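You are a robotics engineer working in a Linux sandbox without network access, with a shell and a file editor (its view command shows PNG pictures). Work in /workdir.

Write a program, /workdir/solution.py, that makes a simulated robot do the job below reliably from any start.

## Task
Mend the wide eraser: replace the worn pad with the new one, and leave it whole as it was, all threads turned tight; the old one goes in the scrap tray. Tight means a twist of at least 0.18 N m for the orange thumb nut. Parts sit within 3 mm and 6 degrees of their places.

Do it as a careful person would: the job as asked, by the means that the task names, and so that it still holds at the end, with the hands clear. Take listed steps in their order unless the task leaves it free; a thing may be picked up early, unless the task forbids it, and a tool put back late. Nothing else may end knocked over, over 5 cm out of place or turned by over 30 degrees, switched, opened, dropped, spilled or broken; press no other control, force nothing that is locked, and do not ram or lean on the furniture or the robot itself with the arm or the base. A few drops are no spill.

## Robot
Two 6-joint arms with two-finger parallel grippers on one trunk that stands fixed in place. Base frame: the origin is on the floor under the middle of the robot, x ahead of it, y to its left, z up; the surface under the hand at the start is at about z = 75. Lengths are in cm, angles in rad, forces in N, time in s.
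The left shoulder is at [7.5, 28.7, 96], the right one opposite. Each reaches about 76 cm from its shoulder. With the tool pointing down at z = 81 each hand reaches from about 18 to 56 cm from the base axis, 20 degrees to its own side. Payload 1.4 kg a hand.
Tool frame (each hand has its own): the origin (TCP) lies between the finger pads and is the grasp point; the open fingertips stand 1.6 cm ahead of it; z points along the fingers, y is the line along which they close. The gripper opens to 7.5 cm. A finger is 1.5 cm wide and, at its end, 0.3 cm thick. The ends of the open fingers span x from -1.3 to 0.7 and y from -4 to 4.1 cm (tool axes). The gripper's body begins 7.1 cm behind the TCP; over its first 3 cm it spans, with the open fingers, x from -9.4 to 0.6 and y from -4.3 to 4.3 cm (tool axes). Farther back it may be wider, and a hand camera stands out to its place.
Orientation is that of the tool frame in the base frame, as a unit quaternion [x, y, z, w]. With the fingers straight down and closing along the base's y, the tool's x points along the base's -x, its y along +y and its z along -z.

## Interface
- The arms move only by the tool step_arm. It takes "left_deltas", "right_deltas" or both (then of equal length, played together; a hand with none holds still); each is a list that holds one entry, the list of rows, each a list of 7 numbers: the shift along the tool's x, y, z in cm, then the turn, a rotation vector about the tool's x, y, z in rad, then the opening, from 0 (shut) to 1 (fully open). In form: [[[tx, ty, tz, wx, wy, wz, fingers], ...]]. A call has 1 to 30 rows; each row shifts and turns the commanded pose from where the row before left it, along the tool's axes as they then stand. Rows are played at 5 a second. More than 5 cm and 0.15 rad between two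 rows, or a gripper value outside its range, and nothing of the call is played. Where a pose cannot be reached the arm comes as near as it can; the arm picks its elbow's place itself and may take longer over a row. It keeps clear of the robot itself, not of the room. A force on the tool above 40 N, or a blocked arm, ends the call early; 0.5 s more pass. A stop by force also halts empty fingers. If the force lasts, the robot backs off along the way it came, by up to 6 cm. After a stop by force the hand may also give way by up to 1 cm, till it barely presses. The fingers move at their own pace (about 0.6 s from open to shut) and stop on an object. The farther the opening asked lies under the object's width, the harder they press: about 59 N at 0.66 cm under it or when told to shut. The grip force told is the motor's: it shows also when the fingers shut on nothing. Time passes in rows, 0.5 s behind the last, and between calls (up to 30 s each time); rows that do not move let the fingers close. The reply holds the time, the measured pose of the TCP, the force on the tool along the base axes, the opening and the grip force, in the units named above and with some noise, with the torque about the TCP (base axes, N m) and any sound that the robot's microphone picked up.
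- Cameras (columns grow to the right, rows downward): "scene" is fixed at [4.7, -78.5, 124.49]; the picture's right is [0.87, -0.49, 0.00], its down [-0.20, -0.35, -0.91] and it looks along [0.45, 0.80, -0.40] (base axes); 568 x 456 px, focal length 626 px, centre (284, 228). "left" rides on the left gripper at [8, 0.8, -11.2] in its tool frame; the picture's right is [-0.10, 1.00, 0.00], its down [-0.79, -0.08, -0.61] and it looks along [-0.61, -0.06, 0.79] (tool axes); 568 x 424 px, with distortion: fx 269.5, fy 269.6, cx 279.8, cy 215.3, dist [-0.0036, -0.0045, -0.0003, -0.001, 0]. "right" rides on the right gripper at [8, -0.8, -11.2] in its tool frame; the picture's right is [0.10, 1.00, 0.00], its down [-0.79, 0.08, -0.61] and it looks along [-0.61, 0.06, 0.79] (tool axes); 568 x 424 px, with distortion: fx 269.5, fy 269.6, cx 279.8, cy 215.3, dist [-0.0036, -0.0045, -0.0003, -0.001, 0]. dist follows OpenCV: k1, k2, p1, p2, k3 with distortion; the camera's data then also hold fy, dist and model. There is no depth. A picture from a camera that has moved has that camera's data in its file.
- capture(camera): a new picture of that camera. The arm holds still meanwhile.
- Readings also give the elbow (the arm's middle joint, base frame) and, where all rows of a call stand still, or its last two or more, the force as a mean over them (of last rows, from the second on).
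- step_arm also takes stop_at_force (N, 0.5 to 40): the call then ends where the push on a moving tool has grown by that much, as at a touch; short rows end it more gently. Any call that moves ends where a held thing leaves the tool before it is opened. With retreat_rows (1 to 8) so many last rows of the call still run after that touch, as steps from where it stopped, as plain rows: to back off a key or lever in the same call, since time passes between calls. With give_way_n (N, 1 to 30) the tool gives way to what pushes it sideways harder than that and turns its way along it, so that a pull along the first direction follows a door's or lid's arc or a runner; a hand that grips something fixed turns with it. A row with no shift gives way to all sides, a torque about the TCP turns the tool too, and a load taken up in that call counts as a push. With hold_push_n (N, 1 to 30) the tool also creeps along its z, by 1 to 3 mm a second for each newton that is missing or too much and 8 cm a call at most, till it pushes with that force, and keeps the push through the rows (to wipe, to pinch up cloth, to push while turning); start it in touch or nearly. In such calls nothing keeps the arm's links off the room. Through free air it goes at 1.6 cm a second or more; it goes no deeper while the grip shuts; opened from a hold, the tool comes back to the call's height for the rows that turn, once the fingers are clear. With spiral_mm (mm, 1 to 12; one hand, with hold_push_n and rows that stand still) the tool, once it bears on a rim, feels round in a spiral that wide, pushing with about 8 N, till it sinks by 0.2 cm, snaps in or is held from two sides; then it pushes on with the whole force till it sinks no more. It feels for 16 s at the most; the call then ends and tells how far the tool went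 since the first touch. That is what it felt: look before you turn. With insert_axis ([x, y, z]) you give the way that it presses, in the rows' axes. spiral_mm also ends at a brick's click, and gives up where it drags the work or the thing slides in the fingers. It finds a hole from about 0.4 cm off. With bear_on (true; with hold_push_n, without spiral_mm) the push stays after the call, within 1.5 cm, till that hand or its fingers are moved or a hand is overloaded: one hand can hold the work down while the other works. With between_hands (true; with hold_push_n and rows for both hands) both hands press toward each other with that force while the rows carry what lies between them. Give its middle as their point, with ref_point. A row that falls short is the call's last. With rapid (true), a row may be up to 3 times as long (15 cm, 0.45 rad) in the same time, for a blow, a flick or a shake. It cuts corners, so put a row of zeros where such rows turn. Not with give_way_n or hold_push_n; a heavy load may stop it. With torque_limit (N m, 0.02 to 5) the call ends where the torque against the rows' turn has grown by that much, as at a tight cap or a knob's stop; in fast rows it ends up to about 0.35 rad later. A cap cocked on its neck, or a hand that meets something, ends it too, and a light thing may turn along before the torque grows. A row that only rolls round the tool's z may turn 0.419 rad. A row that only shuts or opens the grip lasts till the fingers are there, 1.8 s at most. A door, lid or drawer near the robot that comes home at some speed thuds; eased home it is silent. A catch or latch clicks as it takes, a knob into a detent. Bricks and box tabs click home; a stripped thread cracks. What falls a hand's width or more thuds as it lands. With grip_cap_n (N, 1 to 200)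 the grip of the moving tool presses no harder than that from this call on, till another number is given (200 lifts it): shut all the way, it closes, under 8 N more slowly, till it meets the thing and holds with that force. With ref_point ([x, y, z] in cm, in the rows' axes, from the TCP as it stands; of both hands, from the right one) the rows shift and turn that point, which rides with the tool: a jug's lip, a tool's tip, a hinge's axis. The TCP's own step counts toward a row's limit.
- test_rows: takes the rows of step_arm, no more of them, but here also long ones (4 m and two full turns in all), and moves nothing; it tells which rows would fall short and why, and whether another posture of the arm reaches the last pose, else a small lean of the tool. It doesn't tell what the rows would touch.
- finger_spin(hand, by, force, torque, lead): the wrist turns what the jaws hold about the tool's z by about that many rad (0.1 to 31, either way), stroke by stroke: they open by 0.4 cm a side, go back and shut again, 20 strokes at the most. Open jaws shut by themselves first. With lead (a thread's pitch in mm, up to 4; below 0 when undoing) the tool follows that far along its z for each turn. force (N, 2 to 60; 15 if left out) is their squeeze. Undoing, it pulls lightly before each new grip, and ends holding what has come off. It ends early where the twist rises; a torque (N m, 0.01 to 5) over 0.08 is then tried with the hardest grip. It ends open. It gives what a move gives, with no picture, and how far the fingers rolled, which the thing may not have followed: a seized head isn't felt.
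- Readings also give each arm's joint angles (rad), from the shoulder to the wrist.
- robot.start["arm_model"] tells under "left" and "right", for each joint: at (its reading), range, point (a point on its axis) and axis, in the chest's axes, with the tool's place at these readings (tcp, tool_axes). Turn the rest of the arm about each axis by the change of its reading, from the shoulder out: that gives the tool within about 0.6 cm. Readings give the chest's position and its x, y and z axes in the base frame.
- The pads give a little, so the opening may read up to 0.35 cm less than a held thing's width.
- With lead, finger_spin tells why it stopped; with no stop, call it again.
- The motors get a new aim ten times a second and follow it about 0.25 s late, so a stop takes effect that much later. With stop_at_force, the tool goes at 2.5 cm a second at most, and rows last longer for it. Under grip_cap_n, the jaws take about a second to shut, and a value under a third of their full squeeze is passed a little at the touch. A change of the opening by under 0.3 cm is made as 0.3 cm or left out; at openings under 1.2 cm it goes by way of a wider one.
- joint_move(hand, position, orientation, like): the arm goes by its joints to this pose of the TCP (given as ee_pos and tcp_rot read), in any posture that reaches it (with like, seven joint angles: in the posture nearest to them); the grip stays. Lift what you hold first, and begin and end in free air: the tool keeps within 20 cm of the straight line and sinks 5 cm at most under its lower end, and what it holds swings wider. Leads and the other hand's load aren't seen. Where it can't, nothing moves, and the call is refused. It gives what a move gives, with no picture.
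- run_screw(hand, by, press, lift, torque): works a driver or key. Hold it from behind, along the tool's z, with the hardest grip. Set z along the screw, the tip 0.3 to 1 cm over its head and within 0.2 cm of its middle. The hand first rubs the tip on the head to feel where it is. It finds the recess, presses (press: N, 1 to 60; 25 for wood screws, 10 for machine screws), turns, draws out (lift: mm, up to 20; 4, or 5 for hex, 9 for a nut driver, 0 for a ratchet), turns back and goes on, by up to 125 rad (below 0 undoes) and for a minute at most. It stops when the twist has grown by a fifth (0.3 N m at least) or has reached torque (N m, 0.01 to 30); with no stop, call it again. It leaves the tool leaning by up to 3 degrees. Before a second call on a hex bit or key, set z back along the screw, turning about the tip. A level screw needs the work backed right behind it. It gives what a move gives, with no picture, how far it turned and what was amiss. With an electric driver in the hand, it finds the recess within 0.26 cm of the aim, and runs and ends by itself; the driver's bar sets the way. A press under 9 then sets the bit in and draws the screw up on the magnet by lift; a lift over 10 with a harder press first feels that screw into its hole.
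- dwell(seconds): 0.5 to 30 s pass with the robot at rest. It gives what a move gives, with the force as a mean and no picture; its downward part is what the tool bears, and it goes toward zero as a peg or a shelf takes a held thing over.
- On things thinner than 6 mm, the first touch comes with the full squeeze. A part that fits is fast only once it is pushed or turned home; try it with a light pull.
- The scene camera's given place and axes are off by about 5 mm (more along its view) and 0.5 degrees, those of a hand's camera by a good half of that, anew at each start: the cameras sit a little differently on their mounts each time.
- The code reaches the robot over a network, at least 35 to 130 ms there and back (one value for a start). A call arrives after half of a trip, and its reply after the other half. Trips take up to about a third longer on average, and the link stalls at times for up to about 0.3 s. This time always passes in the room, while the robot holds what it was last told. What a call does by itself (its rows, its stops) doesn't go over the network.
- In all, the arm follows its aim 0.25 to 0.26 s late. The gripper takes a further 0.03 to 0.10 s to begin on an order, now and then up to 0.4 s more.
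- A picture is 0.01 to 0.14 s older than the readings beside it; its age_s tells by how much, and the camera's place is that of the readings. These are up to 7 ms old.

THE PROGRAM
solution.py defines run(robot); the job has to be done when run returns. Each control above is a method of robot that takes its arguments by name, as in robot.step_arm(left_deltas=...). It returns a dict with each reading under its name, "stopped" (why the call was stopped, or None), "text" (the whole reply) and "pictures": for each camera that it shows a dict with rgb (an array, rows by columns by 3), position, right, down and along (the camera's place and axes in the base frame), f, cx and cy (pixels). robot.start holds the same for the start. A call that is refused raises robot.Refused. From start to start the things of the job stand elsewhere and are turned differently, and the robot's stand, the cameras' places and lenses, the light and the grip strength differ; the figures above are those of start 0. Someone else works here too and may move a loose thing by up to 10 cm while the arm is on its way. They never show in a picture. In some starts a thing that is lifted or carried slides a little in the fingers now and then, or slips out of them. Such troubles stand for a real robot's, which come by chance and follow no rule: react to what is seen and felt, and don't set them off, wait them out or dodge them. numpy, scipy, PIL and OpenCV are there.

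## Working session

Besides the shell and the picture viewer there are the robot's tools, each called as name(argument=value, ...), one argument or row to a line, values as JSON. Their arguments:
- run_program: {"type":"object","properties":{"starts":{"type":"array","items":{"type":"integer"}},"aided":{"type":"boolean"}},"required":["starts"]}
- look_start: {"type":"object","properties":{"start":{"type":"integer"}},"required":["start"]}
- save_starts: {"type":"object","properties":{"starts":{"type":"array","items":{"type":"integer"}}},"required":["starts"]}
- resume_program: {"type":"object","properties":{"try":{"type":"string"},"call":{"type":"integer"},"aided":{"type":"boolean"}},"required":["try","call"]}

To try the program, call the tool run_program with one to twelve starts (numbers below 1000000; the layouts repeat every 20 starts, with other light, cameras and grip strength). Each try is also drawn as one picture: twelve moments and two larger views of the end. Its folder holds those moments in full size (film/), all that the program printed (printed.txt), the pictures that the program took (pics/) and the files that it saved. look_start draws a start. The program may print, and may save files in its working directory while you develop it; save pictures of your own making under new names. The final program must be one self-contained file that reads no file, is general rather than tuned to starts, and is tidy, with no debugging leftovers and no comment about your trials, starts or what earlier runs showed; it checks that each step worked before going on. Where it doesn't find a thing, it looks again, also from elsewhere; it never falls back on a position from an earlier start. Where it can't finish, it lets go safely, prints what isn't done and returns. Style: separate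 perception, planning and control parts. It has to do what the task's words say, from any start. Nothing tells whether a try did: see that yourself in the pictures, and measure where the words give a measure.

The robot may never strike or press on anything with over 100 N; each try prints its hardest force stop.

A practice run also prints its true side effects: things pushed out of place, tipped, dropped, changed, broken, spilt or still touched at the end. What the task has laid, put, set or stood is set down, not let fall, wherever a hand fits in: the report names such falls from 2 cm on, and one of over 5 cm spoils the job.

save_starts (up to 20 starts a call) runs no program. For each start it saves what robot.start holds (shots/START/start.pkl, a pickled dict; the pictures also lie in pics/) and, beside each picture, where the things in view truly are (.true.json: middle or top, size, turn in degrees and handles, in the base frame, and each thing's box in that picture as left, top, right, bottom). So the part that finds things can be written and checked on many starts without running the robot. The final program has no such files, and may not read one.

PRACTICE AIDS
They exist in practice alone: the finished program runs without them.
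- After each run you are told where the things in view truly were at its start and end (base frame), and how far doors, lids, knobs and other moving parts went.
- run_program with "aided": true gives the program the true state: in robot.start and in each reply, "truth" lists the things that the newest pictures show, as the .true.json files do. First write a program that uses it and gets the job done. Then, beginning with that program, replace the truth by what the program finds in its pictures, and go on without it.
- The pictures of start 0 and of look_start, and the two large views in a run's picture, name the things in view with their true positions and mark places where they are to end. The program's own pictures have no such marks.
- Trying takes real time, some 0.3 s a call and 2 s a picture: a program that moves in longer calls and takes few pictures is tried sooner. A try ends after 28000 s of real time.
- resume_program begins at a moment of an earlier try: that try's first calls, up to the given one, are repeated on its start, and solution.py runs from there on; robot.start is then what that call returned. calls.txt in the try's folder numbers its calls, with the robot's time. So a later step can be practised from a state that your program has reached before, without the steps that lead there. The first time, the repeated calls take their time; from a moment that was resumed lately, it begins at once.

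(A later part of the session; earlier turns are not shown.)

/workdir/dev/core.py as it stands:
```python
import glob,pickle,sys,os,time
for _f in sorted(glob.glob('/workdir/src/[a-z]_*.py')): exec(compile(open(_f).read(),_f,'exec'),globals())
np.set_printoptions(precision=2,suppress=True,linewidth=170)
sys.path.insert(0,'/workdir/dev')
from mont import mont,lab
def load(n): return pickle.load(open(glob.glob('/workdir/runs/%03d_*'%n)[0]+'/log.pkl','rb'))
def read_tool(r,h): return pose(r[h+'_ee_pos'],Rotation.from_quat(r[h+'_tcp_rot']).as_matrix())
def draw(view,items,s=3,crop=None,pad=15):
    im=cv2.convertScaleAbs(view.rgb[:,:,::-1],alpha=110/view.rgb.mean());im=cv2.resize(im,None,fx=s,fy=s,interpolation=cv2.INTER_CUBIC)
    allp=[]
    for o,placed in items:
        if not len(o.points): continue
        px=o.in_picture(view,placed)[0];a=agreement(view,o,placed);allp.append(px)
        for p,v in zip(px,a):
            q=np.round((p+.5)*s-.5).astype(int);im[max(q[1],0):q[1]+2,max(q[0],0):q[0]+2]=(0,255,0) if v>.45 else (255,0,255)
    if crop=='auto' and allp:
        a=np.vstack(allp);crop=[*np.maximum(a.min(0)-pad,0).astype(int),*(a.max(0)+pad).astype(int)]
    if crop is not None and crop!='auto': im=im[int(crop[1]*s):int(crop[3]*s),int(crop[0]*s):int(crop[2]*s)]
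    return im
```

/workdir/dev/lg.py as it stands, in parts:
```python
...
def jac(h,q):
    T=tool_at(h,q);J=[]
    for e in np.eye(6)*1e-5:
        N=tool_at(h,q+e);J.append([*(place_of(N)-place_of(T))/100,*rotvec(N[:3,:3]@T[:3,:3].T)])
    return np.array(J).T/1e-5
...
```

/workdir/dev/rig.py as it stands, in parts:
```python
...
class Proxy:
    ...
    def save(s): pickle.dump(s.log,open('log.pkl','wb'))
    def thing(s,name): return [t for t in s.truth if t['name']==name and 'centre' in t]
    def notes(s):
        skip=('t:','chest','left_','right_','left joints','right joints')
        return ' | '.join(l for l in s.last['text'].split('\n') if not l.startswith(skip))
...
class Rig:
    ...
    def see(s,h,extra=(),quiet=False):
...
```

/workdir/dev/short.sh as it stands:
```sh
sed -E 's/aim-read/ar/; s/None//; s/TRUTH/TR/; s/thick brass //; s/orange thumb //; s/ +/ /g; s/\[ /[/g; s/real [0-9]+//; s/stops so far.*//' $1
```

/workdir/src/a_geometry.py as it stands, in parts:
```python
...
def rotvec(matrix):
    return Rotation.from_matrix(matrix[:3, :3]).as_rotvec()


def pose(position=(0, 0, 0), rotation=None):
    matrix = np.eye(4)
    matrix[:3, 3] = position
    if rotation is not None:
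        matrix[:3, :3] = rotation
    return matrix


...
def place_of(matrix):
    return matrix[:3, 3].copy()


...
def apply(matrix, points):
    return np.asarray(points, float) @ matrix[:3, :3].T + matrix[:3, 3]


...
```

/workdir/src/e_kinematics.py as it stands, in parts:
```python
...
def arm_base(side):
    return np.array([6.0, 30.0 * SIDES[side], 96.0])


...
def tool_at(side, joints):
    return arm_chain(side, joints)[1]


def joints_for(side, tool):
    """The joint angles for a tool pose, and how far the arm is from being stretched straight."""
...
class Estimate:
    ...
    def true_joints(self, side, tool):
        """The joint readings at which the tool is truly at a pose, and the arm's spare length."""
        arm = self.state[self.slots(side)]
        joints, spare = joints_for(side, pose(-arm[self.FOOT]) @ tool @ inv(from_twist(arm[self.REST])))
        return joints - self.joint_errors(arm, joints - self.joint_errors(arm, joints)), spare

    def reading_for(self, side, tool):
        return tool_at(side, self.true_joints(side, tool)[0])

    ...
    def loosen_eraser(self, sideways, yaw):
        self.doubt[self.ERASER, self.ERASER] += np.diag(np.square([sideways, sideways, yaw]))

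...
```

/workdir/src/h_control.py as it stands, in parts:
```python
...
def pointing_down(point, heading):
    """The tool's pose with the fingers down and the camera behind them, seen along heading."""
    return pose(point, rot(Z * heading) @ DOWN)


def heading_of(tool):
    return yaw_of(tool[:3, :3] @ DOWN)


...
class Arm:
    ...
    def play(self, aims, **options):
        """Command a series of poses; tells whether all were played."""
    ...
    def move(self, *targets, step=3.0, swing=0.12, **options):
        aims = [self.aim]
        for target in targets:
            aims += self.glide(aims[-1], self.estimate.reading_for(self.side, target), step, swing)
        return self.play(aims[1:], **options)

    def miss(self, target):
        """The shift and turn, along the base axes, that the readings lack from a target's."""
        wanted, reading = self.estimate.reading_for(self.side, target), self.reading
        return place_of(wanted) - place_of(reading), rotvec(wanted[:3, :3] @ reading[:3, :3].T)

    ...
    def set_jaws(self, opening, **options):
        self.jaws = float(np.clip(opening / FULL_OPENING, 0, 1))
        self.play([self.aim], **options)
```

View /workdir/v/a.png

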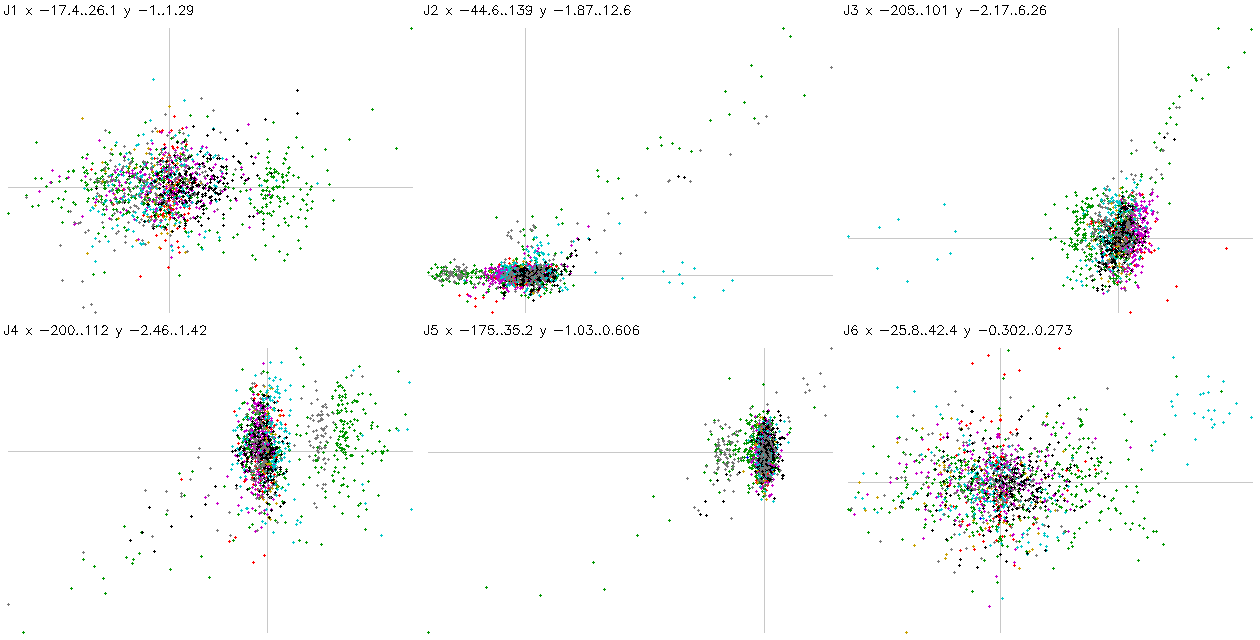

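```bash
cd /workdir; cp solution.py dev/exp13.py; cat > solution.py <<'EOF'
import sys;sys.path.insert(0,'/workdir/dev')
from rig import *
from lg import jac
import traceback
K=np.array([80,80,80,10,10,10.])
def run(robot):
    g=Rig(robot)
    try: job(g,int(os.getcwd().split('start')[-1]))
    except Exception: traceback.print_exc(file=sys.stdout)
    g.p.save()
def job(g,start):
    A=g.arms;E=g.est.eraser;h='left';a=A[h];e=-1;out=open('out.txt','w')
    def P(*x): print(*x,file=out,flush=True)
    A['right'].move(pointing_down([28,-36,99],0),step=4.5)
    def bearing(p): d=p[:2]-arm_base(h)[:2];return np.arctan2(d[1],d[0])
    def at(z,d): p=apply(E(),[10*e,0,z]);return pointing_down(p,bearing(p)+d)
    def Q(T): return g.est.true_joints(h,T)[0]
    def playq(qs,**o): return a.play([tool_at(h,q) for q in qs],**o)
    def shake(T,amps=(14,-12,10,-8,5,0),pat=np.array([.6,1,.8,.8,.8,.8])):
        playq([Q(T)+pat*x*1e-3 for x in amps]);a.aim=a.reading
    a.set_jaws(4.6)
    if start==3:
        rng=np.random.default_rng(0);base=at(12,0);a.move(base)
        pats={'all':np.array([.6,1,.8,.8,.8,.8]),'alt':np.array([.6,1,-.8,.8,.8,.8]),'z':np.array([.6,1,.8,-.8,.8,.8])}
        for name,pat in pats.items():
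          for amps in((0,),(14,-12,10,-8,5,0),(9,-9,7,-5,0),(10,10,-9,-9,6,6,0),(22,-18,14,-10,6,0)):
            if amps==(0,) and name!='all': continue
            er=[];dn=[]
            for k in range(5):
                T=pose(rng.uniform(-.4,.4,3))@base;shake(T,amps,pat);er.append(a.miss(T)[0]*10)
                T0=a.reading;T1=pose([0,0,-.7])@T0;q0,q1=joints_for(h,T0)[0],joints_for(h,T1)[0];n=8;amp=abs(amps[0])*.7
                playq([q0+(q1-q0)*(i+1)/n+pat*amp*1e-3*(-1)**i*min(1,(n-1-i)/2) for i in range(n)]);dn.append((place_of(a.reading)-place_of(T1))*10)
                a.move(base)
            P(name,amps,'settle',np.mean(er,0),np.std(er,0),'down',np.mean(dn,0),np.std(dn,0))
        return
    for d,z in((0,13),(-1.2,10),(1.2,10)): a.move(at(z,d),step=4.5,swing=.14);g.see(h,quiet=True)
    a.move(at(8,.5));g.see(h,quiet=True);a.move(at(6.22,.5),step=1);shake(at(6.22,.5));g.see(h,quiet=True);shake(at(6.22,.5));a.set_jaws(0)
    def log(tag):
        r=g.link.reply;dq=joints_for(h,a.aim)[0]-joints_for(h,a.reading)[0];rel=inv(E())@a.tool
        P(tag,r['t'],'dq',(dq*1e3).round(0),'F',r['left_wrist_force'],'T',r['left_torque'],'rel',place_of(rel),np.degrees(rotvec(rel[:3,:3]@DOWN)).round(1),r['stopped'] or'',g.p.notes())
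    def tr():
        g.p.capture(camera=h);n=min(g.p.thing('orange thumb nut'),key=lambda t:-t['centre'][1]);b=g.p.thing('wide eraser body')[0];P('  TR',n['centre'],n['yaw'],b['centre'],b['yaw'])
    def pressed(d,F):
        q=Q(at(6.22,d));return q+jac(h,q).T@[0,0,-F,0,0,0]/K
    log('grip');tr();d=.5
    if start==14:
        F0=0
        for F in(0,8,16,25):
            playq([pressed(d,F0+(F-F0)*s) for s in(.25,.5,.75,1,1)]);F0=F;log('press %d'%F)
            for j in range(1,7): playq([pressed(d-(.012+F*.0005)*j,F)]);log(' cw')
            tr();g.est.loosen_eraser(.3,.03);g.see(h,quiet=True);d=heading_of(a.tool)-bearing(apply(E(),[10*e,0,0]));playq([pressed(d,F)]);log(' back')
        for j in range(1,16): playq([pressed(d+.015*j,25)]);log(' ccw')
        tr()
    if start==13:
        playq([pressed(d,30*s) for s in np.linspace(.1,1,8)]);log('press')
        for j in range(1,26):
            playq([pressed(d-.02*j,30)]);log(' cw')
            if j%5==0: tr()
    if start==1:
        def roll(by,n,**o):
            a.play([g.est.reading_for(h,at(6.22,d+by*(i+1)/n)) for i in range(n)],**o);log('roll');a.aim=a.reading;tr()
        playq([pressed(d,0)]);roll(-.4,10,hold_push_n=15,torque_limit=.3)
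        d=heading_of(a.tool)-bearing(apply(E(),[10*e,0,0]));roll(.4,10,hold_push_n=15)
        for k in range(2):
            d=heading_of(a.tool)-bearing(apply(E(),[10*e,0,0]));roll(.4,4)
        for k in range(6):
            d=heading_of(a.tool)-bearing(apply(E(),[10*e,0,0]));playq([pressed(d,15*s) for s in(.3,.6,1)]);a.play([tool_at(h,pressed(d-.04*(i+1),15)) for i in range(10)],torque_limit=.25);log('tighten');tr()
            if g.link.reply['stopped']: break
        a.play([a.aim]*3);log('still')
EOF
```

```text
(no output)
```

run_program(
  starts=[14,1,3,13],
  aided=true,
)

```text
start 14: the program ran to its end; ended at 66 s after 72 calls; force stops 0; side effects: be nut0 is still touched; picture: runs/014_start14/film.png
truly, at the start (base frame, cm): wide eraser body middle [29.2, 5.9, 78.8], turned -103.0 degrees; outer felt pad middle [30.3, 10.5, 79.6], turned -103.0 degrees; new pad middle [40.6, 24.7, 77.4], turned -81.0 degrees; outer felt pad middle [28.2, 1.3, 79.6], turned -103.0 degrees; pad frame middle [29.2, 5.9, 78.9], turned -103.0 degrees; thick brass washer middle [31.5, 15.6, 79.7], turned -103.0 degrees; thick brass washer middle [26.9, -3.8, 79.7], turned -103.0 degrees; orange thumb nut middle [31.5, 15.6, 80.8], turned -103.0 degrees; orange thumb nut middle [26.9, -3.8, 80.8], turned -103.0 degrees; worn pad middle [29.2, 5.9, 79.6], turned -103.0 degrees; scrap tray top [31.9, -23.2, 76.3], turned -99.0 degrees; scrap tray middle [31.9, -23.2, 77.4], turned -99.0 degrees; mending board middle [33.0, 3.9, 75.4], turned -99.0 degrees; eraser leaflet middle [64.5, 10.3, 88.3], turned -104.0 degrees
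truly, at the end (base frame, cm): wide eraser body middle [29.1, 5.9, 78.8], turned -104.0 degrees; outer felt pad middle [30.2, 10.5, 79.6], turned -104.0 degrees; new pad middle [40.6, 24.7, 77.4], turned -81.0 degrees; outer felt pad middle [28.0, 1.3, 79.6], turned -104.0 degrees; pad frame middle [29.1, 5.9, 78.9], turned -104.0 degrees; thick brass washer middle [31.5, 15.6, 79.7], turned -104.0 degrees; thick brass washer middle [26.7, -3.8, 79.7], turned -104.0 degrees; orange thumb nut middle [31.5, 15.6, 80.8], turned -111.0 degrees; orange thumb nut middle [26.7, -3.8, 80.8], turned -104.0 degrees; worn pad middle [29.1, 5.9, 79.6], turned -104.0 degrees; scrap tray top [31.9, -23.2, 76.3], turned -99.0 degrees; mending board middle [33.0, 3.9, 75.4], turned -99.0 degrees; scrap tray middle [31.9, -23.2, 77.4], turned -99.0 degrees; eraser leaflet middle [64.5, 10.3, 88.3], turned -104.0 degrees
left fingers 0.9298277778412007 [ 0.23 -0.16 -0.25 -0.   -0.    0.  ]
right fingers 0.9555695305256303 [ 0.24 -0.23 -0.17 -0.    0.    0.  ]

start 1: the program ran to its end; ended at 48 s after 35 calls; force stops 0; side effects: be nut0 is still touched; picture: runs/014_start1/film.png
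truly, at the start (base frame, cm): wide eraser body middle [28.6, -10.1, 78.8], turned -102.0 degrees; outer felt pad middle [29.6, -5.5, 79.6], turned -102.0 degrees; new pad middle [37.0, 8.2, 77.4], turned 112.0 degrees; outer felt pad middle [27.7, -14.7, 79.6], turned -102.0 degrees; pad frame middle [28.6, -10.1, 78.9], turned -102.0 degrees; thick brass washer middle [30.7, -0.3, 79.7], turned -102.0 degrees; thick brass washer middle [26.6, -19.9, 79.7], turned -102.0 degrees; orange thumb nut middle [30.7, -0.3, 80.8], turned -102.0 degrees; orange thumb nut middle [26.6, -19.9, 80.8], turned -102.0 degrees; worn pad middle [28.6, -10.1, 79.6], turned -102.0 degrees; scrap tray top [26.5, -37.0, 76.3], turned -132.0 degrees; scrap tray middle [26.5, -37.0, 77.4], turned -132.0 degrees; mending board middle [28.4, -17.1, 75.4], turned -125.0 degrees; eraser leaflet middle [63.8, -26.6, 88.3], turned -141.0 degrees; folded paper middle [50.0, -55.2, 75.1], its own corners [[47.0, -48.5, 75.0], [42.8, -54.3, 75.2], [52.7, -61.8, 75.2], [57.1, -55.6, 75.0]], 39% lying open
truly, at the end (base frame, cm): wide eraser body middle [28.6, -10.2, 78.8], turned -101.0 degrees; outer felt pad middle [29.5, -5.6, 79.7], turned -101.0 degrees; new pad middle [37.0, 8.2, 77.4], turned 112.0 degrees; outer felt pad middle [27.6, -14.8, 79.7], turned -101.0 degrees; pad frame middle [28.6, -10.2, 78.9], turned -101.0 degrees; thick brass washer middle [30.5, -0.4, 79.7], turned -101.0 degrees; thick brass washer middle [26.6, -20.0, 79.7], turned -101.0 degrees; orange thumb nut middle [30.5, -0.4, 80.9], turned -108.0 degrees; orange thumb nut middle [26.6, -20.0, 80.8], turned -101.0 degrees; worn pad middle [28.6, -10.2, 79.7], turned -101.0 degrees; scrap tray top [26.5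, -37.0, 76.3], turned -132.0 degrees; mending board middle [28.4, -17.1, 75.4], turned -125.0 degrees; scrap tray middle [26.5, -37.0, 77.4], turned -132.0 degrees; folded paper middle [50.0, -55.2, 75.1], its own corners [[47.0, -48.5, 75.0], [42.8, -54.3, 75.2], [52.7, -61.8, 75.2], [57.1, -55.6, 75.0]], 39% lying open; eraser leaflet middle [63.8, -26.6, 88.3], turned -141.0 degrees
left fingers 0.9375951839861606 [ 0.4  -0.42 -0.03 -0.    0.    0.  ]
right fingers 0.8403747927831596 [ 0.1  -0.03 -0.38 -0.    0.    0.  ]

start 3: the program ran to its end; ended at 313 s after 198 calls; force stops 0; side effects: none; picture: runs/014_start3/film.png
truly, at the start (base frame, cm): wide eraser body middle [40.1, 4.0, 78.8], turned -111.0 degrees; outer felt pad middle [41.7, 8.4, 79.6], turned -111.0 degrees; new pad middle [44.2, 28.7, 77.4], turned 165.0 degrees; outer felt pad middle [38.4, -0.4, 79.6], turned -111.0 degrees; pad frame middle [40.1, 4.0, 78.9], turned -111.0 degrees; thick brass washer middle [43.6, 13.3, 79.7], turned -111.0 degrees; thick brass washer middle [36.5, -5.3, 79.7], turned -111.0 degrees; orange thumb nut middle [43.6, 13.3, 80.8], turned -111.0 degrees; orange thumb nut middle [36.5, -5.3, 80.8], turned -111.0 degrees; worn pad middle [40.1, 4.0, 79.6], turned -111.0 degrees; scrap tray top [35.9, -17.6, 76.3], turned 160.0 degrees; scrap tray middle [35.9, -17.6, 77.4], turned 160.0 degrees; mending board middle [39.6, 1.1, 75.4], turned -103.0 degrees
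truly, at the end (base frame, cm): wide eraser body middle [40.1, 4.0, 78.8], turned -111.0 degrees; outer felt pad middle [41.7, 8.4, 79.6], turned -111.0 degrees; new pad middle [44.2, 28.7, 77.4], turned 165.0 degrees; outer felt pad middle [38.4, -0.4, 79.6], turned -111.0 degrees; pad frame middle [40.1, 4.0, 78.9], turned -111.0 degrees; thick brass washer middle [43.6, 13.3, 79.7], turned -111.0 degrees; thick brass washer middle [36.5, -5.3, 79.7], turned -111.0 degrees; orange thumb nut middle [43.6, 13.3, 80.8], turned -111.0 degrees; orange thumb nut middle [36.5, -5.3, 80.8], turned -111.0 degrees; worn pad middle [40.1, 4.0, 79.6], turned -111.0 degrees; scrap tray top [35.9, -17.6, 76.3], turned 160.0 degrees; mending board middle [39.6, 1.1, 75.4], turned -103.0 degrees; eraser leaflet middle [71.5, 4.3, 88.3], turned -99.0 degrees; scrap tray middle [35.9, -17.6, 77.4], turned 160.0 degrees
left fingers 0.8956642281242535 [ 0.1  -0.22 -0.44  0.   -0.   -0.  ]
right fingers 0.9393367963527763 [ 0.09 -0.08 -0.28 -0.   -0.    0.  ]

start 13: the program ran to its end; ended at 45 s after 47 calls; force stops 0; side effects: be nut0 is still touched; picture: runs/014_start13/film.png
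truly, at the start (base frame, cm): wide eraser body middle [35.3, 10.1, 78.8], turned -81.0 degrees; outer felt pad middle [34.6, 14.7, 79.6], turned -81.0 degrees; new pad middle [43.9, 9.5, 77.4], turned 74.0 degrees; outer felt pad middle [36.0, 5.5, 79.6], turned -81.0 degrees; pad frame middle [35.3, 10.1, 78.9], turned -81.0 degrees; thick brass washer middle [33.8, 20.0, 79.7], turned -81.0 degrees; thick brass washer middle [36.8, 0.2, 79.7], turned -81.0 degrees; orange thumb nut middle [33.8, 20.0, 80.8], turned -81.0 degrees; orange thumb nut middle [36.8, 0.2, 80.8], turned -81.0 degrees; worn pad middle [35.3, 10.1, 79.6], turned -81.0 degrees; scrap tray top [43.4, -21.8, 76.3], turned -80.0 degrees; mending board middle [35.8, 4.3, 75.4], turned -80.0 degrees; scrap tray middle [43.4, -21.8, 77.4], turned -80.0 degrees; eraser leaflet middle [63.6, 22.7, 88.3], turned -75.0 degrees
truly, at the end (base frame, cm): wide eraser body middle [35.4, 10.1, 78.8], turned -82.0 degrees; outer felt pad middle [34.7, 14.7, 79.6], turned -82.0 degrees; new pad middle [43.9, 9.5, 77.4], turned 74.0 degrees; outer felt pad middle [36.1, 5.4, 79.6], turned -82.0 degrees; pad frame middle [35.4, 10.1, 78.9], turned -82.0 degrees; thick brass washer middle [34.0, 20.0, 79.7], turned -82.0 degrees; thick brass washer middle [36.8, 0.2, 79.7], turned -82.0 degrees; orange thumb nut middle [34.0, 20.0, 80.8], turned -98.0 degrees; orange thumb nut middle [36.8, 0.2, 80.8], turned -82.0 degrees; worn pad middle [35.4, 10.1, 79.6], turned -82.0 degrees; mending board middle [35.8, 4.3, 75.4], turned -80.0 degrees; eraser leaflet middle [63.6, 22.7, 88.3], turned -75.0 degrees; scrap tray middle [43.4, -21.8, 77.4], turned -80.0 degrees; small whiteboard middle [45.9, 62.0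, 75.4], turned -77.0 degrees
left fingers 0.9263764344401275 [ 0.3   0.07  0.03  0.    0.   -0.  ]
right fingers 0.8554973073771234 [ 0.56  0.04 -0.11  0.    0.   -0.  ]
```

```bash
cd /workdir; for s in 3 14 13 1; do echo == $s; sh dev/short.sh runs/014_start$s/out.txt | cut -c1-190; done
```

```text
== 3
all (0,) settle [0.25 -0.28 -0.11] [2.21 1.49 3.02] down [1.54 -0.1 2.16] [1.56 1.05 1.24]
all (14, -12, 10, -8, 5, 0) settle [-0.34 0.37 0.14] [0.74 1.09 0.88] down [0.5 0. 0.62] [1.32 0.43 1.16]
all (9, -9, 7, -5, 0) settle [0.12 -0.05 0.15] [0.37 0.39 1.22] down [0.28 -0.04 1.52] [0.87 0.49 0.78]
all (10, 10, -9, -9, 6, 6, 0) settle [0.02 0.19 -0.01] [0.58 0.76 1.22] down [0.72 -0.14 0.82] [0.52 0.64 1.03]
all (22, -18, 14, -10, 6, 0) settle [-0.17 -0.1 -0.27] [0.92 0.19 1.52] down [0.52 0.44 1.64] [0.76 0.91 2.1 ]
alt (14, -12, 10, -8, 5, 0) settle [-0.03 0.2 -0.13] [0.9 0.71 1.21] down [0.3 -0.52 1.34] [0.86 0.71 0.84]
alt (9, -9, 7, -5, 0) settle [0.32 0.17 0.46] [0.26 0.44 0.77] down [0.02 -0.12 1.74] [0.86 0.19 0.63]
alt (10, 10, -9, -9, 6, 6, 0) settle [0.15 0.04 0.13] [0.39 0.56 0.57] down [1.18 0.04 2.12] [0.67 0.56 0.83]
alt (22, -18, 14, -10, 6, 0) settle [-0.27 -0.26 0.06] [0.71 0.5 0.57] down [0.36 -0.54 1.74] [0.4 0.33 0.45]
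z (14, -12, 10, -8, 5, 0) settle [-0.09 0.08 -0.28] [1.11 0.54 0.97] down [0.04 0.68 1.22] [0.99 0.63 0.79]
z (9, -9, 7, -5, 0) settle [-0.15 -0.02 -0.2 ] [0.47 0.66 1.7 ] down [0.02 -0.42 1.56] [0.53 0.62 0.76]
z (10, 10, -9, -9, 6, 6, 0) settle [0.08 -0.26 0.53] [0.75 0.53 1.49] down [0.2 -0.32 1.62] [0.63 0.34 0.95]
z (22, -18, 14, -10, 6, 0) settle [-0.09 0.09 -0.5 ] [0.92 1.23 1.39] down [1.02 0.76 1.26] [0.33 0.64 1.27]
== 14
grip 22.0 dq [1. -0. 1. 2. 1. -1.] F [0.3, 1.3, 0.5] T [0.0, -0.03, 0.02] rel [-10.01 0.11 6.19] [-0. -0.1 102.6] 
 TR [31.5, 15.6, 80.8] -103.0 [29.2, 5.9, 78.8] -103.0
press 0 23.7 dq [1. -3. 3. 2. 1. 2.] F [1.3, 0.3, 0.4] T [0.05, 0.06, 0.0] rel [-10.01 0.11 6.19] [-0. -0.1 102.6] 
 cw 24.5 dq [0. -1. -0. 4. 0. -9.] F [0.4, -0.8, 0.1] T [0.07, 0.04, 0.05] rel [-9.95 0.09 6.19] [0.1 -0.2 102.5] 
 cw 25.3 dq [1. -1. -1. 5. 0. -18.] F [0.6, 0.0, -0.7] T [0.08, 0.04, 0.03] rel [-9.92 0.09 6.16] [0.1 -0.2 102.4] 
 cw 26.1 dq [3. -2. 0. 3. 1. -22.] F [0.8, -1.4, -0.6] T [0.15, 0.02, 0.09] rel [-9.95 0.1 6.16] [-0. -0.1 102. ] 
 cw 26.8 dq [2. 0. -2. 6. 0. -23.] F [0.6, -1.8, 1.1] T [0.19, 0.04, 0.08] rel [-9.95 0.09 6.16] [0.1 -0.2 101.3] 
 cw 27.6 dq [2. 1. -4. 7. 0. -25.] F [0.0, -0.2, -0.4] T [0.13, 0.04, 0.13] rel [-9.95 0.07 6.16] [0.1 -0.2 100.8] 
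 cw 28.4 dq [2. 1. -4. 7. 0. -25.] F [0.0, -0.7, 0.9] T [0.18, 0.09, 0.09] rel [-9.95 0.07 6.17] [0.1 -0.3 100.1] 
 TR [31.5, 15.7, 80.8] -106.0 [29.1, 6.0, 78.8] -104.0
 back 29.9 dq [2. 1. -2. 7. 0. -0.] F [1.6, -0.1, 0.6] T [0.09, 0.08, 0.02] rel [-10.02 0.1 6.17] [0.1 -0.3 101.2] 
press 8 31.5 dq [2. 27. 13. -27. 5. 2.] F [1.1, 0.3, 6.5] T [-0.06, 0.12, 0.03] rel [-10.02 0.1 6.13] [0.1 -0.3 101.2] 
 cw 32.3 dq [4. 29. 11. -25. 6. -8.] F [-0.2, 0.5, 6.5] T [0.11, 0.07, 0.12] rel [-10.01 0.1 6.13] [0.1 -0.4 101. ] 
 cw 33.0 dq [5. 27. 14. -29. 5. -19.] F [-1.6, 0.2, 8.2] T [0.17, -0.17, 0.13] rel [-10.01 0.11 6.13] [0.1 -0.3 100.7] 
 cw 33.8 dq [6. 29. 11. -26. 3. -24.] F [1.1, 0.3, 8.2] T [0.1, -0.02, 0.08] rel [-10.03 0.11 6.14] [0.2 -0.4 100.2] 
 cw 34.6 dq [5. 27. 13. -28. 4. -21.] F [-0.3, -0.1, 6.5] T [0.13, -0.06, 0.1] rel [-10.01 0.11 6.13] [0.1 -0.3 99. ] 
 cw 35.4 dq [6. 28. 11. -27. 5. -24.] F [-1.5, 1.2, 7.5] T [0.2, -0.11, 0.22] rel [-9.99 0.1 6.13] [0. -0.4 98.3] 
 cw 36.2 dq [7. 29. 11. -26. 6. -21.] F [-0.8, 0.0, 7.4] T [0.19, -0.04, 0.1] rel [-10. 0.11 6.13] [-0.1 -0.5 97.3] 
 TR [31.5, 15.7, 80.8] -109.0 [29.1, 6.0, 78.8] -104.0
 back 37.8 dq [3. 28. 14. -27. 5. 3.] F [2.1, 0.6, 7.7] T [-0.12, 0.1, -0.06] rel [-10.02 0.12 6.16] [0.1 -0.5 97.4] 
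press 16 39.4 dq [4. 55. 28. -62. 7. 6.] F [0.8, 0.1, 15.3] T [0.01, 0.07, 0.05] rel [-10.05 0.11 6.13] [0.1 -0.5 97.4] 
 cw 40.2 dq [5. 56. 28. -63. 4. -11.] F [-0.2, 1.3, 14.8] T [0.02, 0.01, 0.13] rel [-10.04 0.1 6.12] [0.1 -0.4 97.3] 
 cw 41.0 dq [6. 55. 29. -64. 6. -18.] F [-0.1, 0.9, 13.4] T [-0.12, -0.09, 0.1] rel [-10.02 0.11 6.12] [-0. -0.4 96.6] 
 cw 41.8 dq [6. 55. 29. -65. 3. -18.] F [-2.0, 1.5, 15.4] T [-0.16, -0.11, 0.2] rel [-10.03 0.11 6.12] [0.1 -0.3 95.5] 
 cw 42.6 dq [7. 55. 28. -64. 3. -21.] F [0.1, 0.0, 17.7] T [0.19, 0.04, 0.1] rel [-10.01 0.11 6.12] [-0. -0.4 94.5] 
 cw 43.3 dq [7. 56. 27. -63. 2. -27.] F [0.7, 0.3, 16.6] T [0.15, 0.18, 0.17] rel [-10. 0.09 6.11] [0. -0.4 93.7] 
 cw 44.1 dq [8. 57. 26. -63. 3. -23.] F [1.2, -0.2, 17.8] T [0.22, 0.1, 0.18] rel [-10.01 0.11 6.12] [-0.1 -0.6 92.4] 
 TR [31.5, 15.7, 80.8] -114.0 [29.1, 6.0, 78.8] -104.0
 back 45.7 dq [3. 56. 29. -64. 3. 5.] F [-0.8, 2.3, 14.6] T [-0.14, -0.11, -0.03] rel [-10.02 0.11 6.14] [0.1 -0.5 92.5] 
press 25 47.3 dq [2. 86. 47. -106. 3. 7.] F [0.7, 1.2, 23.2] T [-0.1, 0.05, 0.0] rel [-10. 0.11 6.13] [0.1 -0.5 92.5] 
 cw 48.1 dq [6. 88. 45. -105. 2. -10.] F [-0.7, 1.5, 22.2] T [0.0, -0.11, 0.09] rel [-9.99 0.11 6.13] [-0. -0.6 92.3] 
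 cw 48.9 dq [8. 84. 49. -110. -0. -25.] F [-0.7, 0.8, 23.5] T [0.04, -0.14, 0.11] rel [-10. 0.12 6.13] [-0.1 -0.3 91.9] 
 cw 49.7 dq [10. 86. 47. -108. 1. -27.] F [1.4, -0.4, 25.7] T [0.23, -0.01, 0.18] rel [-9.99 0.11 6.13] [-0.3 -0.6 90.7] 
 cw 50.5 dq [10. 88. 44. -105. -0. -27.] F [1.0, 0.1, 25.1] T [0.14, 0.13, 0.2] rel [-9.98 0.12 6.13] [-0.2 -0.8 89.3] 
 cw 51.3 dq [10. 87. 46. -107. -2. -27.] F [0.7, 1.3, 25.2] T [0.04, 0.12, 0.24] rel [-9.97 0.11 6.13] [-0.3 -0.7 87.9] 
 cw 52.1 dq [12. 88. 44. -105. -2. -27.] F [0.6, 0.3, 24.2] T [0.09, 0.16, 0.25] rel [-9.98 0.11 6.12] [-0.4 -0.8 86.6] 
 TR [31.5, 15.6, 80.8] -120.0 [29.1, 6.0, 78.8] -104.0
 back 54.0 dq [6. 87. 46. -107. -0. 13.] F [-0.9, 1.6, 23.2] T [-0.07, -0.1, 0.0] rel [-10.03 0.12 6.14] [-0.2 -0.7 86.6] 
 ccw 54.7 dq [3. 86. 48. -109. -3. 21.] F [-0.9, 2.3, 24.7] T [-0.11, -0.01, -0.15] rel [-10.04 0.12 6.14] [-0.1 -0.5 86.8] 
 ccw 55.5 dq [1. 84. 49. -109. -3. 29.] F [-1.7, 1.8, 24.0] T [-0.08, -0.08, -0.22] rel [-10.04 0.12 6.13] [-0. -0.4 87.1] 
 ccw 56.3 dq [-1. 87. 47. -106. -5. 30.] F [-0.9, 2.5, 25.3] T [-0.07, -0.03, -0.27] rel [-10.03 0.12 6.13] [0.3 -0.5 87.8] 
 ccw 57.1 dq [1. 89. 44. -102. -2. 35.] F [0.8, 0.8, 24.6] T [-0.07, 0.05, -0.15] rel [-10.1 0.13 6.12] [0.3 -0.7 88.5] 
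 ccw 57.9 dq [2. 86. 48. -106. -2. 33.] F [1.1, 0.9, 24.5] T [0.0, 0.14, -0.23] rel [-10.13 0.16 6.13] [0.2 -0.5 89.5] 
 ccw 58.7 dq [-2. 85. 49. -106. -2. 34.] F [0.1, 2.9, 24.4] T [-0.17, -0.08, -0.24] rel [-10.05 0.13 6.12] [0.3 -0.3 90.1] 
 ccw 59.5 dq [1. 84. 49. -106. -1. 35.] F [-0.2, 2.1, 22.7] T [-0.18, -0.03, -0.17] rel [-10.14 0.15 6.11] [0.3 -0.3 91. ] 
 ccw 60.3 dq [2. 86. 47. -103. 2. 35.] F [1.4, 0.3, 24.7] T [0.08, 0.08, -0.25] rel [-10.14 0.16 6.11] [0.3 -0.5 91.9] 
 ccw 61.0 dq [-2. 85. 49. -105. -1. 34.] F [-0.1, 2.8, 24.1] T [-0.23, 0.02, -0.24] rel [-10.08 0.13 6.11] [0.4 -0.3 92.6] 
 ccw 61.8 dq [-1. 84. 49. -105. 1. 36.] F [0.4, 2.2, 23.8] T [-0.09, -0.1, -0.14] rel [-10.12 0.15 6.11] [0.4 -0.3 93.5] 
 ccw 62.6 dq [-3. 83. 50. -105. 2. 28.] F [0.0, 2.3, 24.0] T [-0.07, -0.03, -0.16] rel [-10.02 0.13 6.09] [0.4 -0.2 94.6] 
 ccw 63.4 dq [-4. 86. 47. -101. 0. 29.] F [0.6, 1.4, 25.1] T [-0.09, 0.13, -0.18] rel [-10.08 0.14 6.09] [0.7 -0.3 95.4] 
 ccw 64.2 dq [-1. 84. 49. -103. 4. 31.] F [-1.0, 1.8, 23.9] T [-0.02, -0.12, -0.14] rel [-10.13 0.15 6.1 ] [0.5 -0.3 96.3] 
 ccw 65.0 dq [-0. 86. 47. -100. 5. 28.] F [0.0, 1.0, 23.7] T [-0.01, -0.04, -0.2] rel [-10.14 0.15 6.1 ] [0.6 -0.4 97.4] 
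 ccw 65.8 dq [-1. 86. 47. -101. 6. 26.] F [-0.4, 1.8, 24.0] T [-0.02, -0.12, -0.13] rel [-10.11 0.14 6.1 ] [0.6 -0.3 98.3] 
 TR [31.5, 15.6, 80.8] -111.0 [29.1, 5.9, 78.8] -104.0
== 13
grip 22.1 dq [-0. 1. 1. 1. -3. 2.] F [1.6, -0.6, 1.5] T [0.12, 0.05, 0.03] rel [-9.92 0.02 6.27] [0.2 -0.1 90.1] 
 TR [33.8, 19.9, 80.8] -81.0 [35.3, 10.0, 78.8] -81.0
press 24.4 dq [-2. 101. 61. -170. 65. 2.] F [-0.9, -1.1, 29.7] T [0.07, -0.1, 0.0] rel [-10.04 0.14 6.21] [0.6 0. 90.1] 
 cw 25.2 dq [-1. 102. 56. -167. 64. -12.] F [-1.6, -1.0, 30.5] T [0.06, -0.07, 0.01] rel [-9.98 0.08 6.14] [0.5 -0. 89.8] 
 cw 26.0 dq [2. 99. 58. -170. 65. -16.] F [-2.6, -0.3, 29.0] T [0.13, -0.16, 0.09] rel [-10.03 0.09 6.1 ] [0.2 0.1 89.1] 
 cw 26.8 dq [-0. 96. 58. -170. 63. -21.] F [-2.4, -0.3, 30.1] T [0.09, -0.1, 0.18] rel [-9.94 0.03 6.01] [0.2 0.2 88. ] 
 cw 27.6 dq [3. 98. 59. -172. 66. -19.] F [-1.7, -0.7, 29.0] T [0.17, -0.21, 0.14] rel [-9.95 0.09 6.11] [-0.1 -0. 87. ] 
 cw 28.4 dq [2. 99. 59. -173. 61. -27.] F [-1.8, -1.1, 29.6] T [0.07, -0.04, 0.1] rel [-9.91 0.08 6.13] [0.1 -0. 86.2] 
 TR [33.9, 19.9, 80.8] -85.0 [35.4, 10.1, 78.8] -81.0
 cw 29.3 dq [5. 101. 58. -172. 64. -24.] F [-1.9, -1.2, 28.4] T [0.22, -0.08, 0.12] rel [-9.94 0.11 6.15] [-0.1 -0.2 85. ] 
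 cw 30.1 dq [3. 101. 56. -171. 61. -22.] F [-1.3, -1.0, 29.1] T [0.1, 0.0, 0.14] rel [-9.92 0.11 6.14] [-0. -0.3 83.7] 
 cw 30.9 dq [3. 96. 62. -179. 58. -22.] F [-2.4, 1.6, 29.4] T [-0.03, -0.26, 0.26] rel [-9.91 0.09 6.11] [-0.2 0.1 82.5] 
 cw 31.7 dq [7. 99. 61. -177. 56. -24.] F [-1.0, -0.8, 30.1] T [0.25, -0.05, 0.24] rel [-10.01 0.2 6.17] [-0.1 -0.2 81.7] 
 cw 32.5 dq [7. 95. 66. -182. 56. -24.] F [-1.7, -2.5, 29.7] T [0.22, -0.13, 0.22] rel [-9.97 0.2 6.17] [-0.3 -0. 80.5] 
 TR [33.9, 20.0, 80.8] -90.0 [35.4, 10.1, 78.8] -81.0
 cw 33.5 dq [5. 95. 64. -182. 53. -28.] F [-0.8, -1.0, 29.1] T [0.15, 0.01, 0.14] rel [-9.91 0.14 6.15] [-0.3 -0. 79.5] 
 cw 34.3 dq [6. 95. 64. -182. 53. -27.] F [-2.1, -0.9, 28.5] T [0.11, -0.16, 0.16] rel [-9.92 0.15 6.15] [-0.3 -0.1 78.4] 
 cw 35.1 dq [6. 93. 66. -185. 49. -33.] F [-3.5, 1.1, 29.9] T [-0.03, -0.19, 0.16] rel [-9.92 0.13 6.11] [-0.3 0.1 77.6] 
 cw 35.9 dq [6. 94. 66. -185. 47. -27.] F [-1.3, -2.1, 29.9] T [0.19, -0.04, 0.17] rel [-9.93 0.17 6.15] [-0.3 -0. 76.1] 
 cw 36.7 dq [7. 96. 64. -183. 46. -31.] F [-1.0, -0.8, 29.8] T [0.14, -0.04, 0.25] rel [-9.91 0.18 6.15] [-0.3 -0.2 75.2] 
 TR [33.9, 20.0, 80.8] -95.0 [35.4, 10.1, 78.8] -82.0
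 cw 37.6 dq [6. 97. 62. -181. 42. -28.] F [-1.4, -1.0, 29.4] T [0.13, -0.06, 0.15] rel [-9.91 0.18 6.15] [-0.2 -0.2 73.8] 
 cw 38.4 dq [6. 94. 64. -184. 38. -35.] F [-1.0, 0.8, 30.5] T [0.07, -0.13, 0.16] rel [-9.9 0.17 6.12] [-0.1 -0. 73. ] 
 cw 39.2 dq [7. 92. 67. -186. 39. -27.] F [-2.4, -0.1, 30.8] T [0.12, -0.12, 0.19] rel [-9.91 0.2 6.1 ] [-0.4 -0.1 71.5] 
 cw 40.0 dq [9. 94. 64. -183. 38. -34.] F [-0.4, -0.1, 29.7] T [0.14, -0.05, 0.17] rel [-9.92 0.19 6.11] [-0.4 -0.2 70.8] 
 cw 40.8 dq [8. 95. 62. -181. 35. -31.] F [-1.1, -0.8, 29.3] T [0.13, -0.12, 0.16] rel [-9.91 0.2 6.08] [-0.3 -0.3 69.4] 
 TR [33.9, 20.0, 80.8] -98.0 [35.4, 10.1, 78.8] -82.0
 cw 41.9 dq [7. 95. 61. -178. 28. -24.] F [-3.6, -0.2, 29.3] T [0.03, -0.27, 0.24] rel [-10. 0.23 6.04] [0. -0.2 67.8] 
 cw 42.7 dq [3. 94. 61. -178. 27. -21.] F [-2.4, 0.2, 27.9] T [0.08, -0.11, 0.09] rel [-9.89 0.19 6.02] [-0. -0.2 66.3] 
 cw 43.5 dq [3. 93. 61. -177. 24. -22.] F [-2.1, -0.7, 29.0] T [0.0, -0.12, 0.15] rel [-9.88 0.2 5.98] [-0. -0.2 65.2] 
 cw 44.3 dq [3. 92. 62. -178. 19. -24.] F [-1.9, -0.3, 27.2] T [0.03, -0.13, 0.1] rel [-9.89 0.21 5.97] [0.1 -0.1 64.1] 
 cw 45.1 dq [3. 94. 57. -172. 19. -14.] F [-1.9, 0.8, 26.7] T [0.0, -0.07, 0.1] rel [-9.9 0.23 5.94] [0.1 -0.4 62.4] 
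 TR [34.0, 20.0, 80.8] -98.0 [35.4, 10.1, 78.8] -82.0
== 1
grip 21.0 dq [-0. -0. -0. 2. -1. -0.] F [-1.5, -0.4, 0.1] T [0.04, -0.01, -0.05] rel [-10. -0.03 6.21] [-0.1 0.1 79.4] 
 TR [30.7, -0.3, 80.8] -102.0 [28.6, -10.1, 78.8] -102.0
roll 26.5 dq [5. 11. -24. 27. 6. -40.] F [1.7, -2.1, 15.6] T [0.22, 0.0, 0.29] rel [-9.91 -0.02 6.06] [0. -0.9 59.3] 
 TR [30.7, -0.3, 80.8] -119.0 [28.6, -10.1, 78.8] -102.0
roll 29.1 dq [-8. -8. 6. 4. -5. 62.] F [0.4, 0.8, 17.2] T [0.03, -0.04, -0.12] rel [-9.97 0.05 6.01] [0.3 -0.1 78.1] 
 TR [30.7, -0.3, 80.8] -101.0 [28.6, -10.1, 78.8] -102.0
roll 30.6 dq [-0. -3. -5. 10. 2. -10.] F [1.6, 0.2, 15.4] T [0.37, 0.12, -0.1] rel [-9.91 -0. 5.99] [-0.1 -0.1 101.6] 
 TR [30.7, -0.3, 80.8] -77.0 [28.6, -10.1, 78.8] -102.0
roll 32.1 dq [3. -6. -2. 7. 11. 1.] F [-0.7, 1.4, 14.7] T [0.21, -0.11, -0.05] rel [-9.91 -0. 5.98] [-0.8 0.1 124.6] 
 TR [30.7, -0.3, 80.8] -54.0 [28.6, -10.1, 78.8] -102.0
tighten 36.5 dq [5. 53. 44. -58. 66. -25.] F [0.6, 1.6, 26.4] T [-0.01, 0.07, 0.08] rel [-9.89 -0.03 5.81] [-0.9 0.7 103.4] 
 TR [30.7, -0.4, 80.8] -75.0 [28.6, -10.1, 78.8] -102.0
tighten 41.2 dq [5. 60. 32. -59. 45. -34.] F [-0.5, 0.3, 26.3] T [0.22, 0.01, 0.09] rel [-9.89 -0.03 5.81] [-0.7 0.1 82.7] 
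 TR [30.7, -0.4, 80.8] -95.0 [28.6, -10.2, 78.8] -102.0
tighten 46.9 dq [0. 0. 0. 0. 0. 0.] F [0.5, 1.3, 0.0] T [0.05, -0.03, -0.08] rel [-9.84 -0.18 6.1 ] [-1.3 0.6 69. ] stopped in row 9 (left hand): the torque grew by the amount asked; the com
 TR [30.5, -0.4, 80.9] -108.0 [28.5, -10.2, 78.8] -101.0
still 48.2 dq [-0. -1. 1. -0. -3. 1.] F [-0.8, 0.5, -0.3] T [-0.06, -0.02, -0.03] rel [-9.85 -0.13 6.1 ] [-1.1 0.6 68.8] 
```

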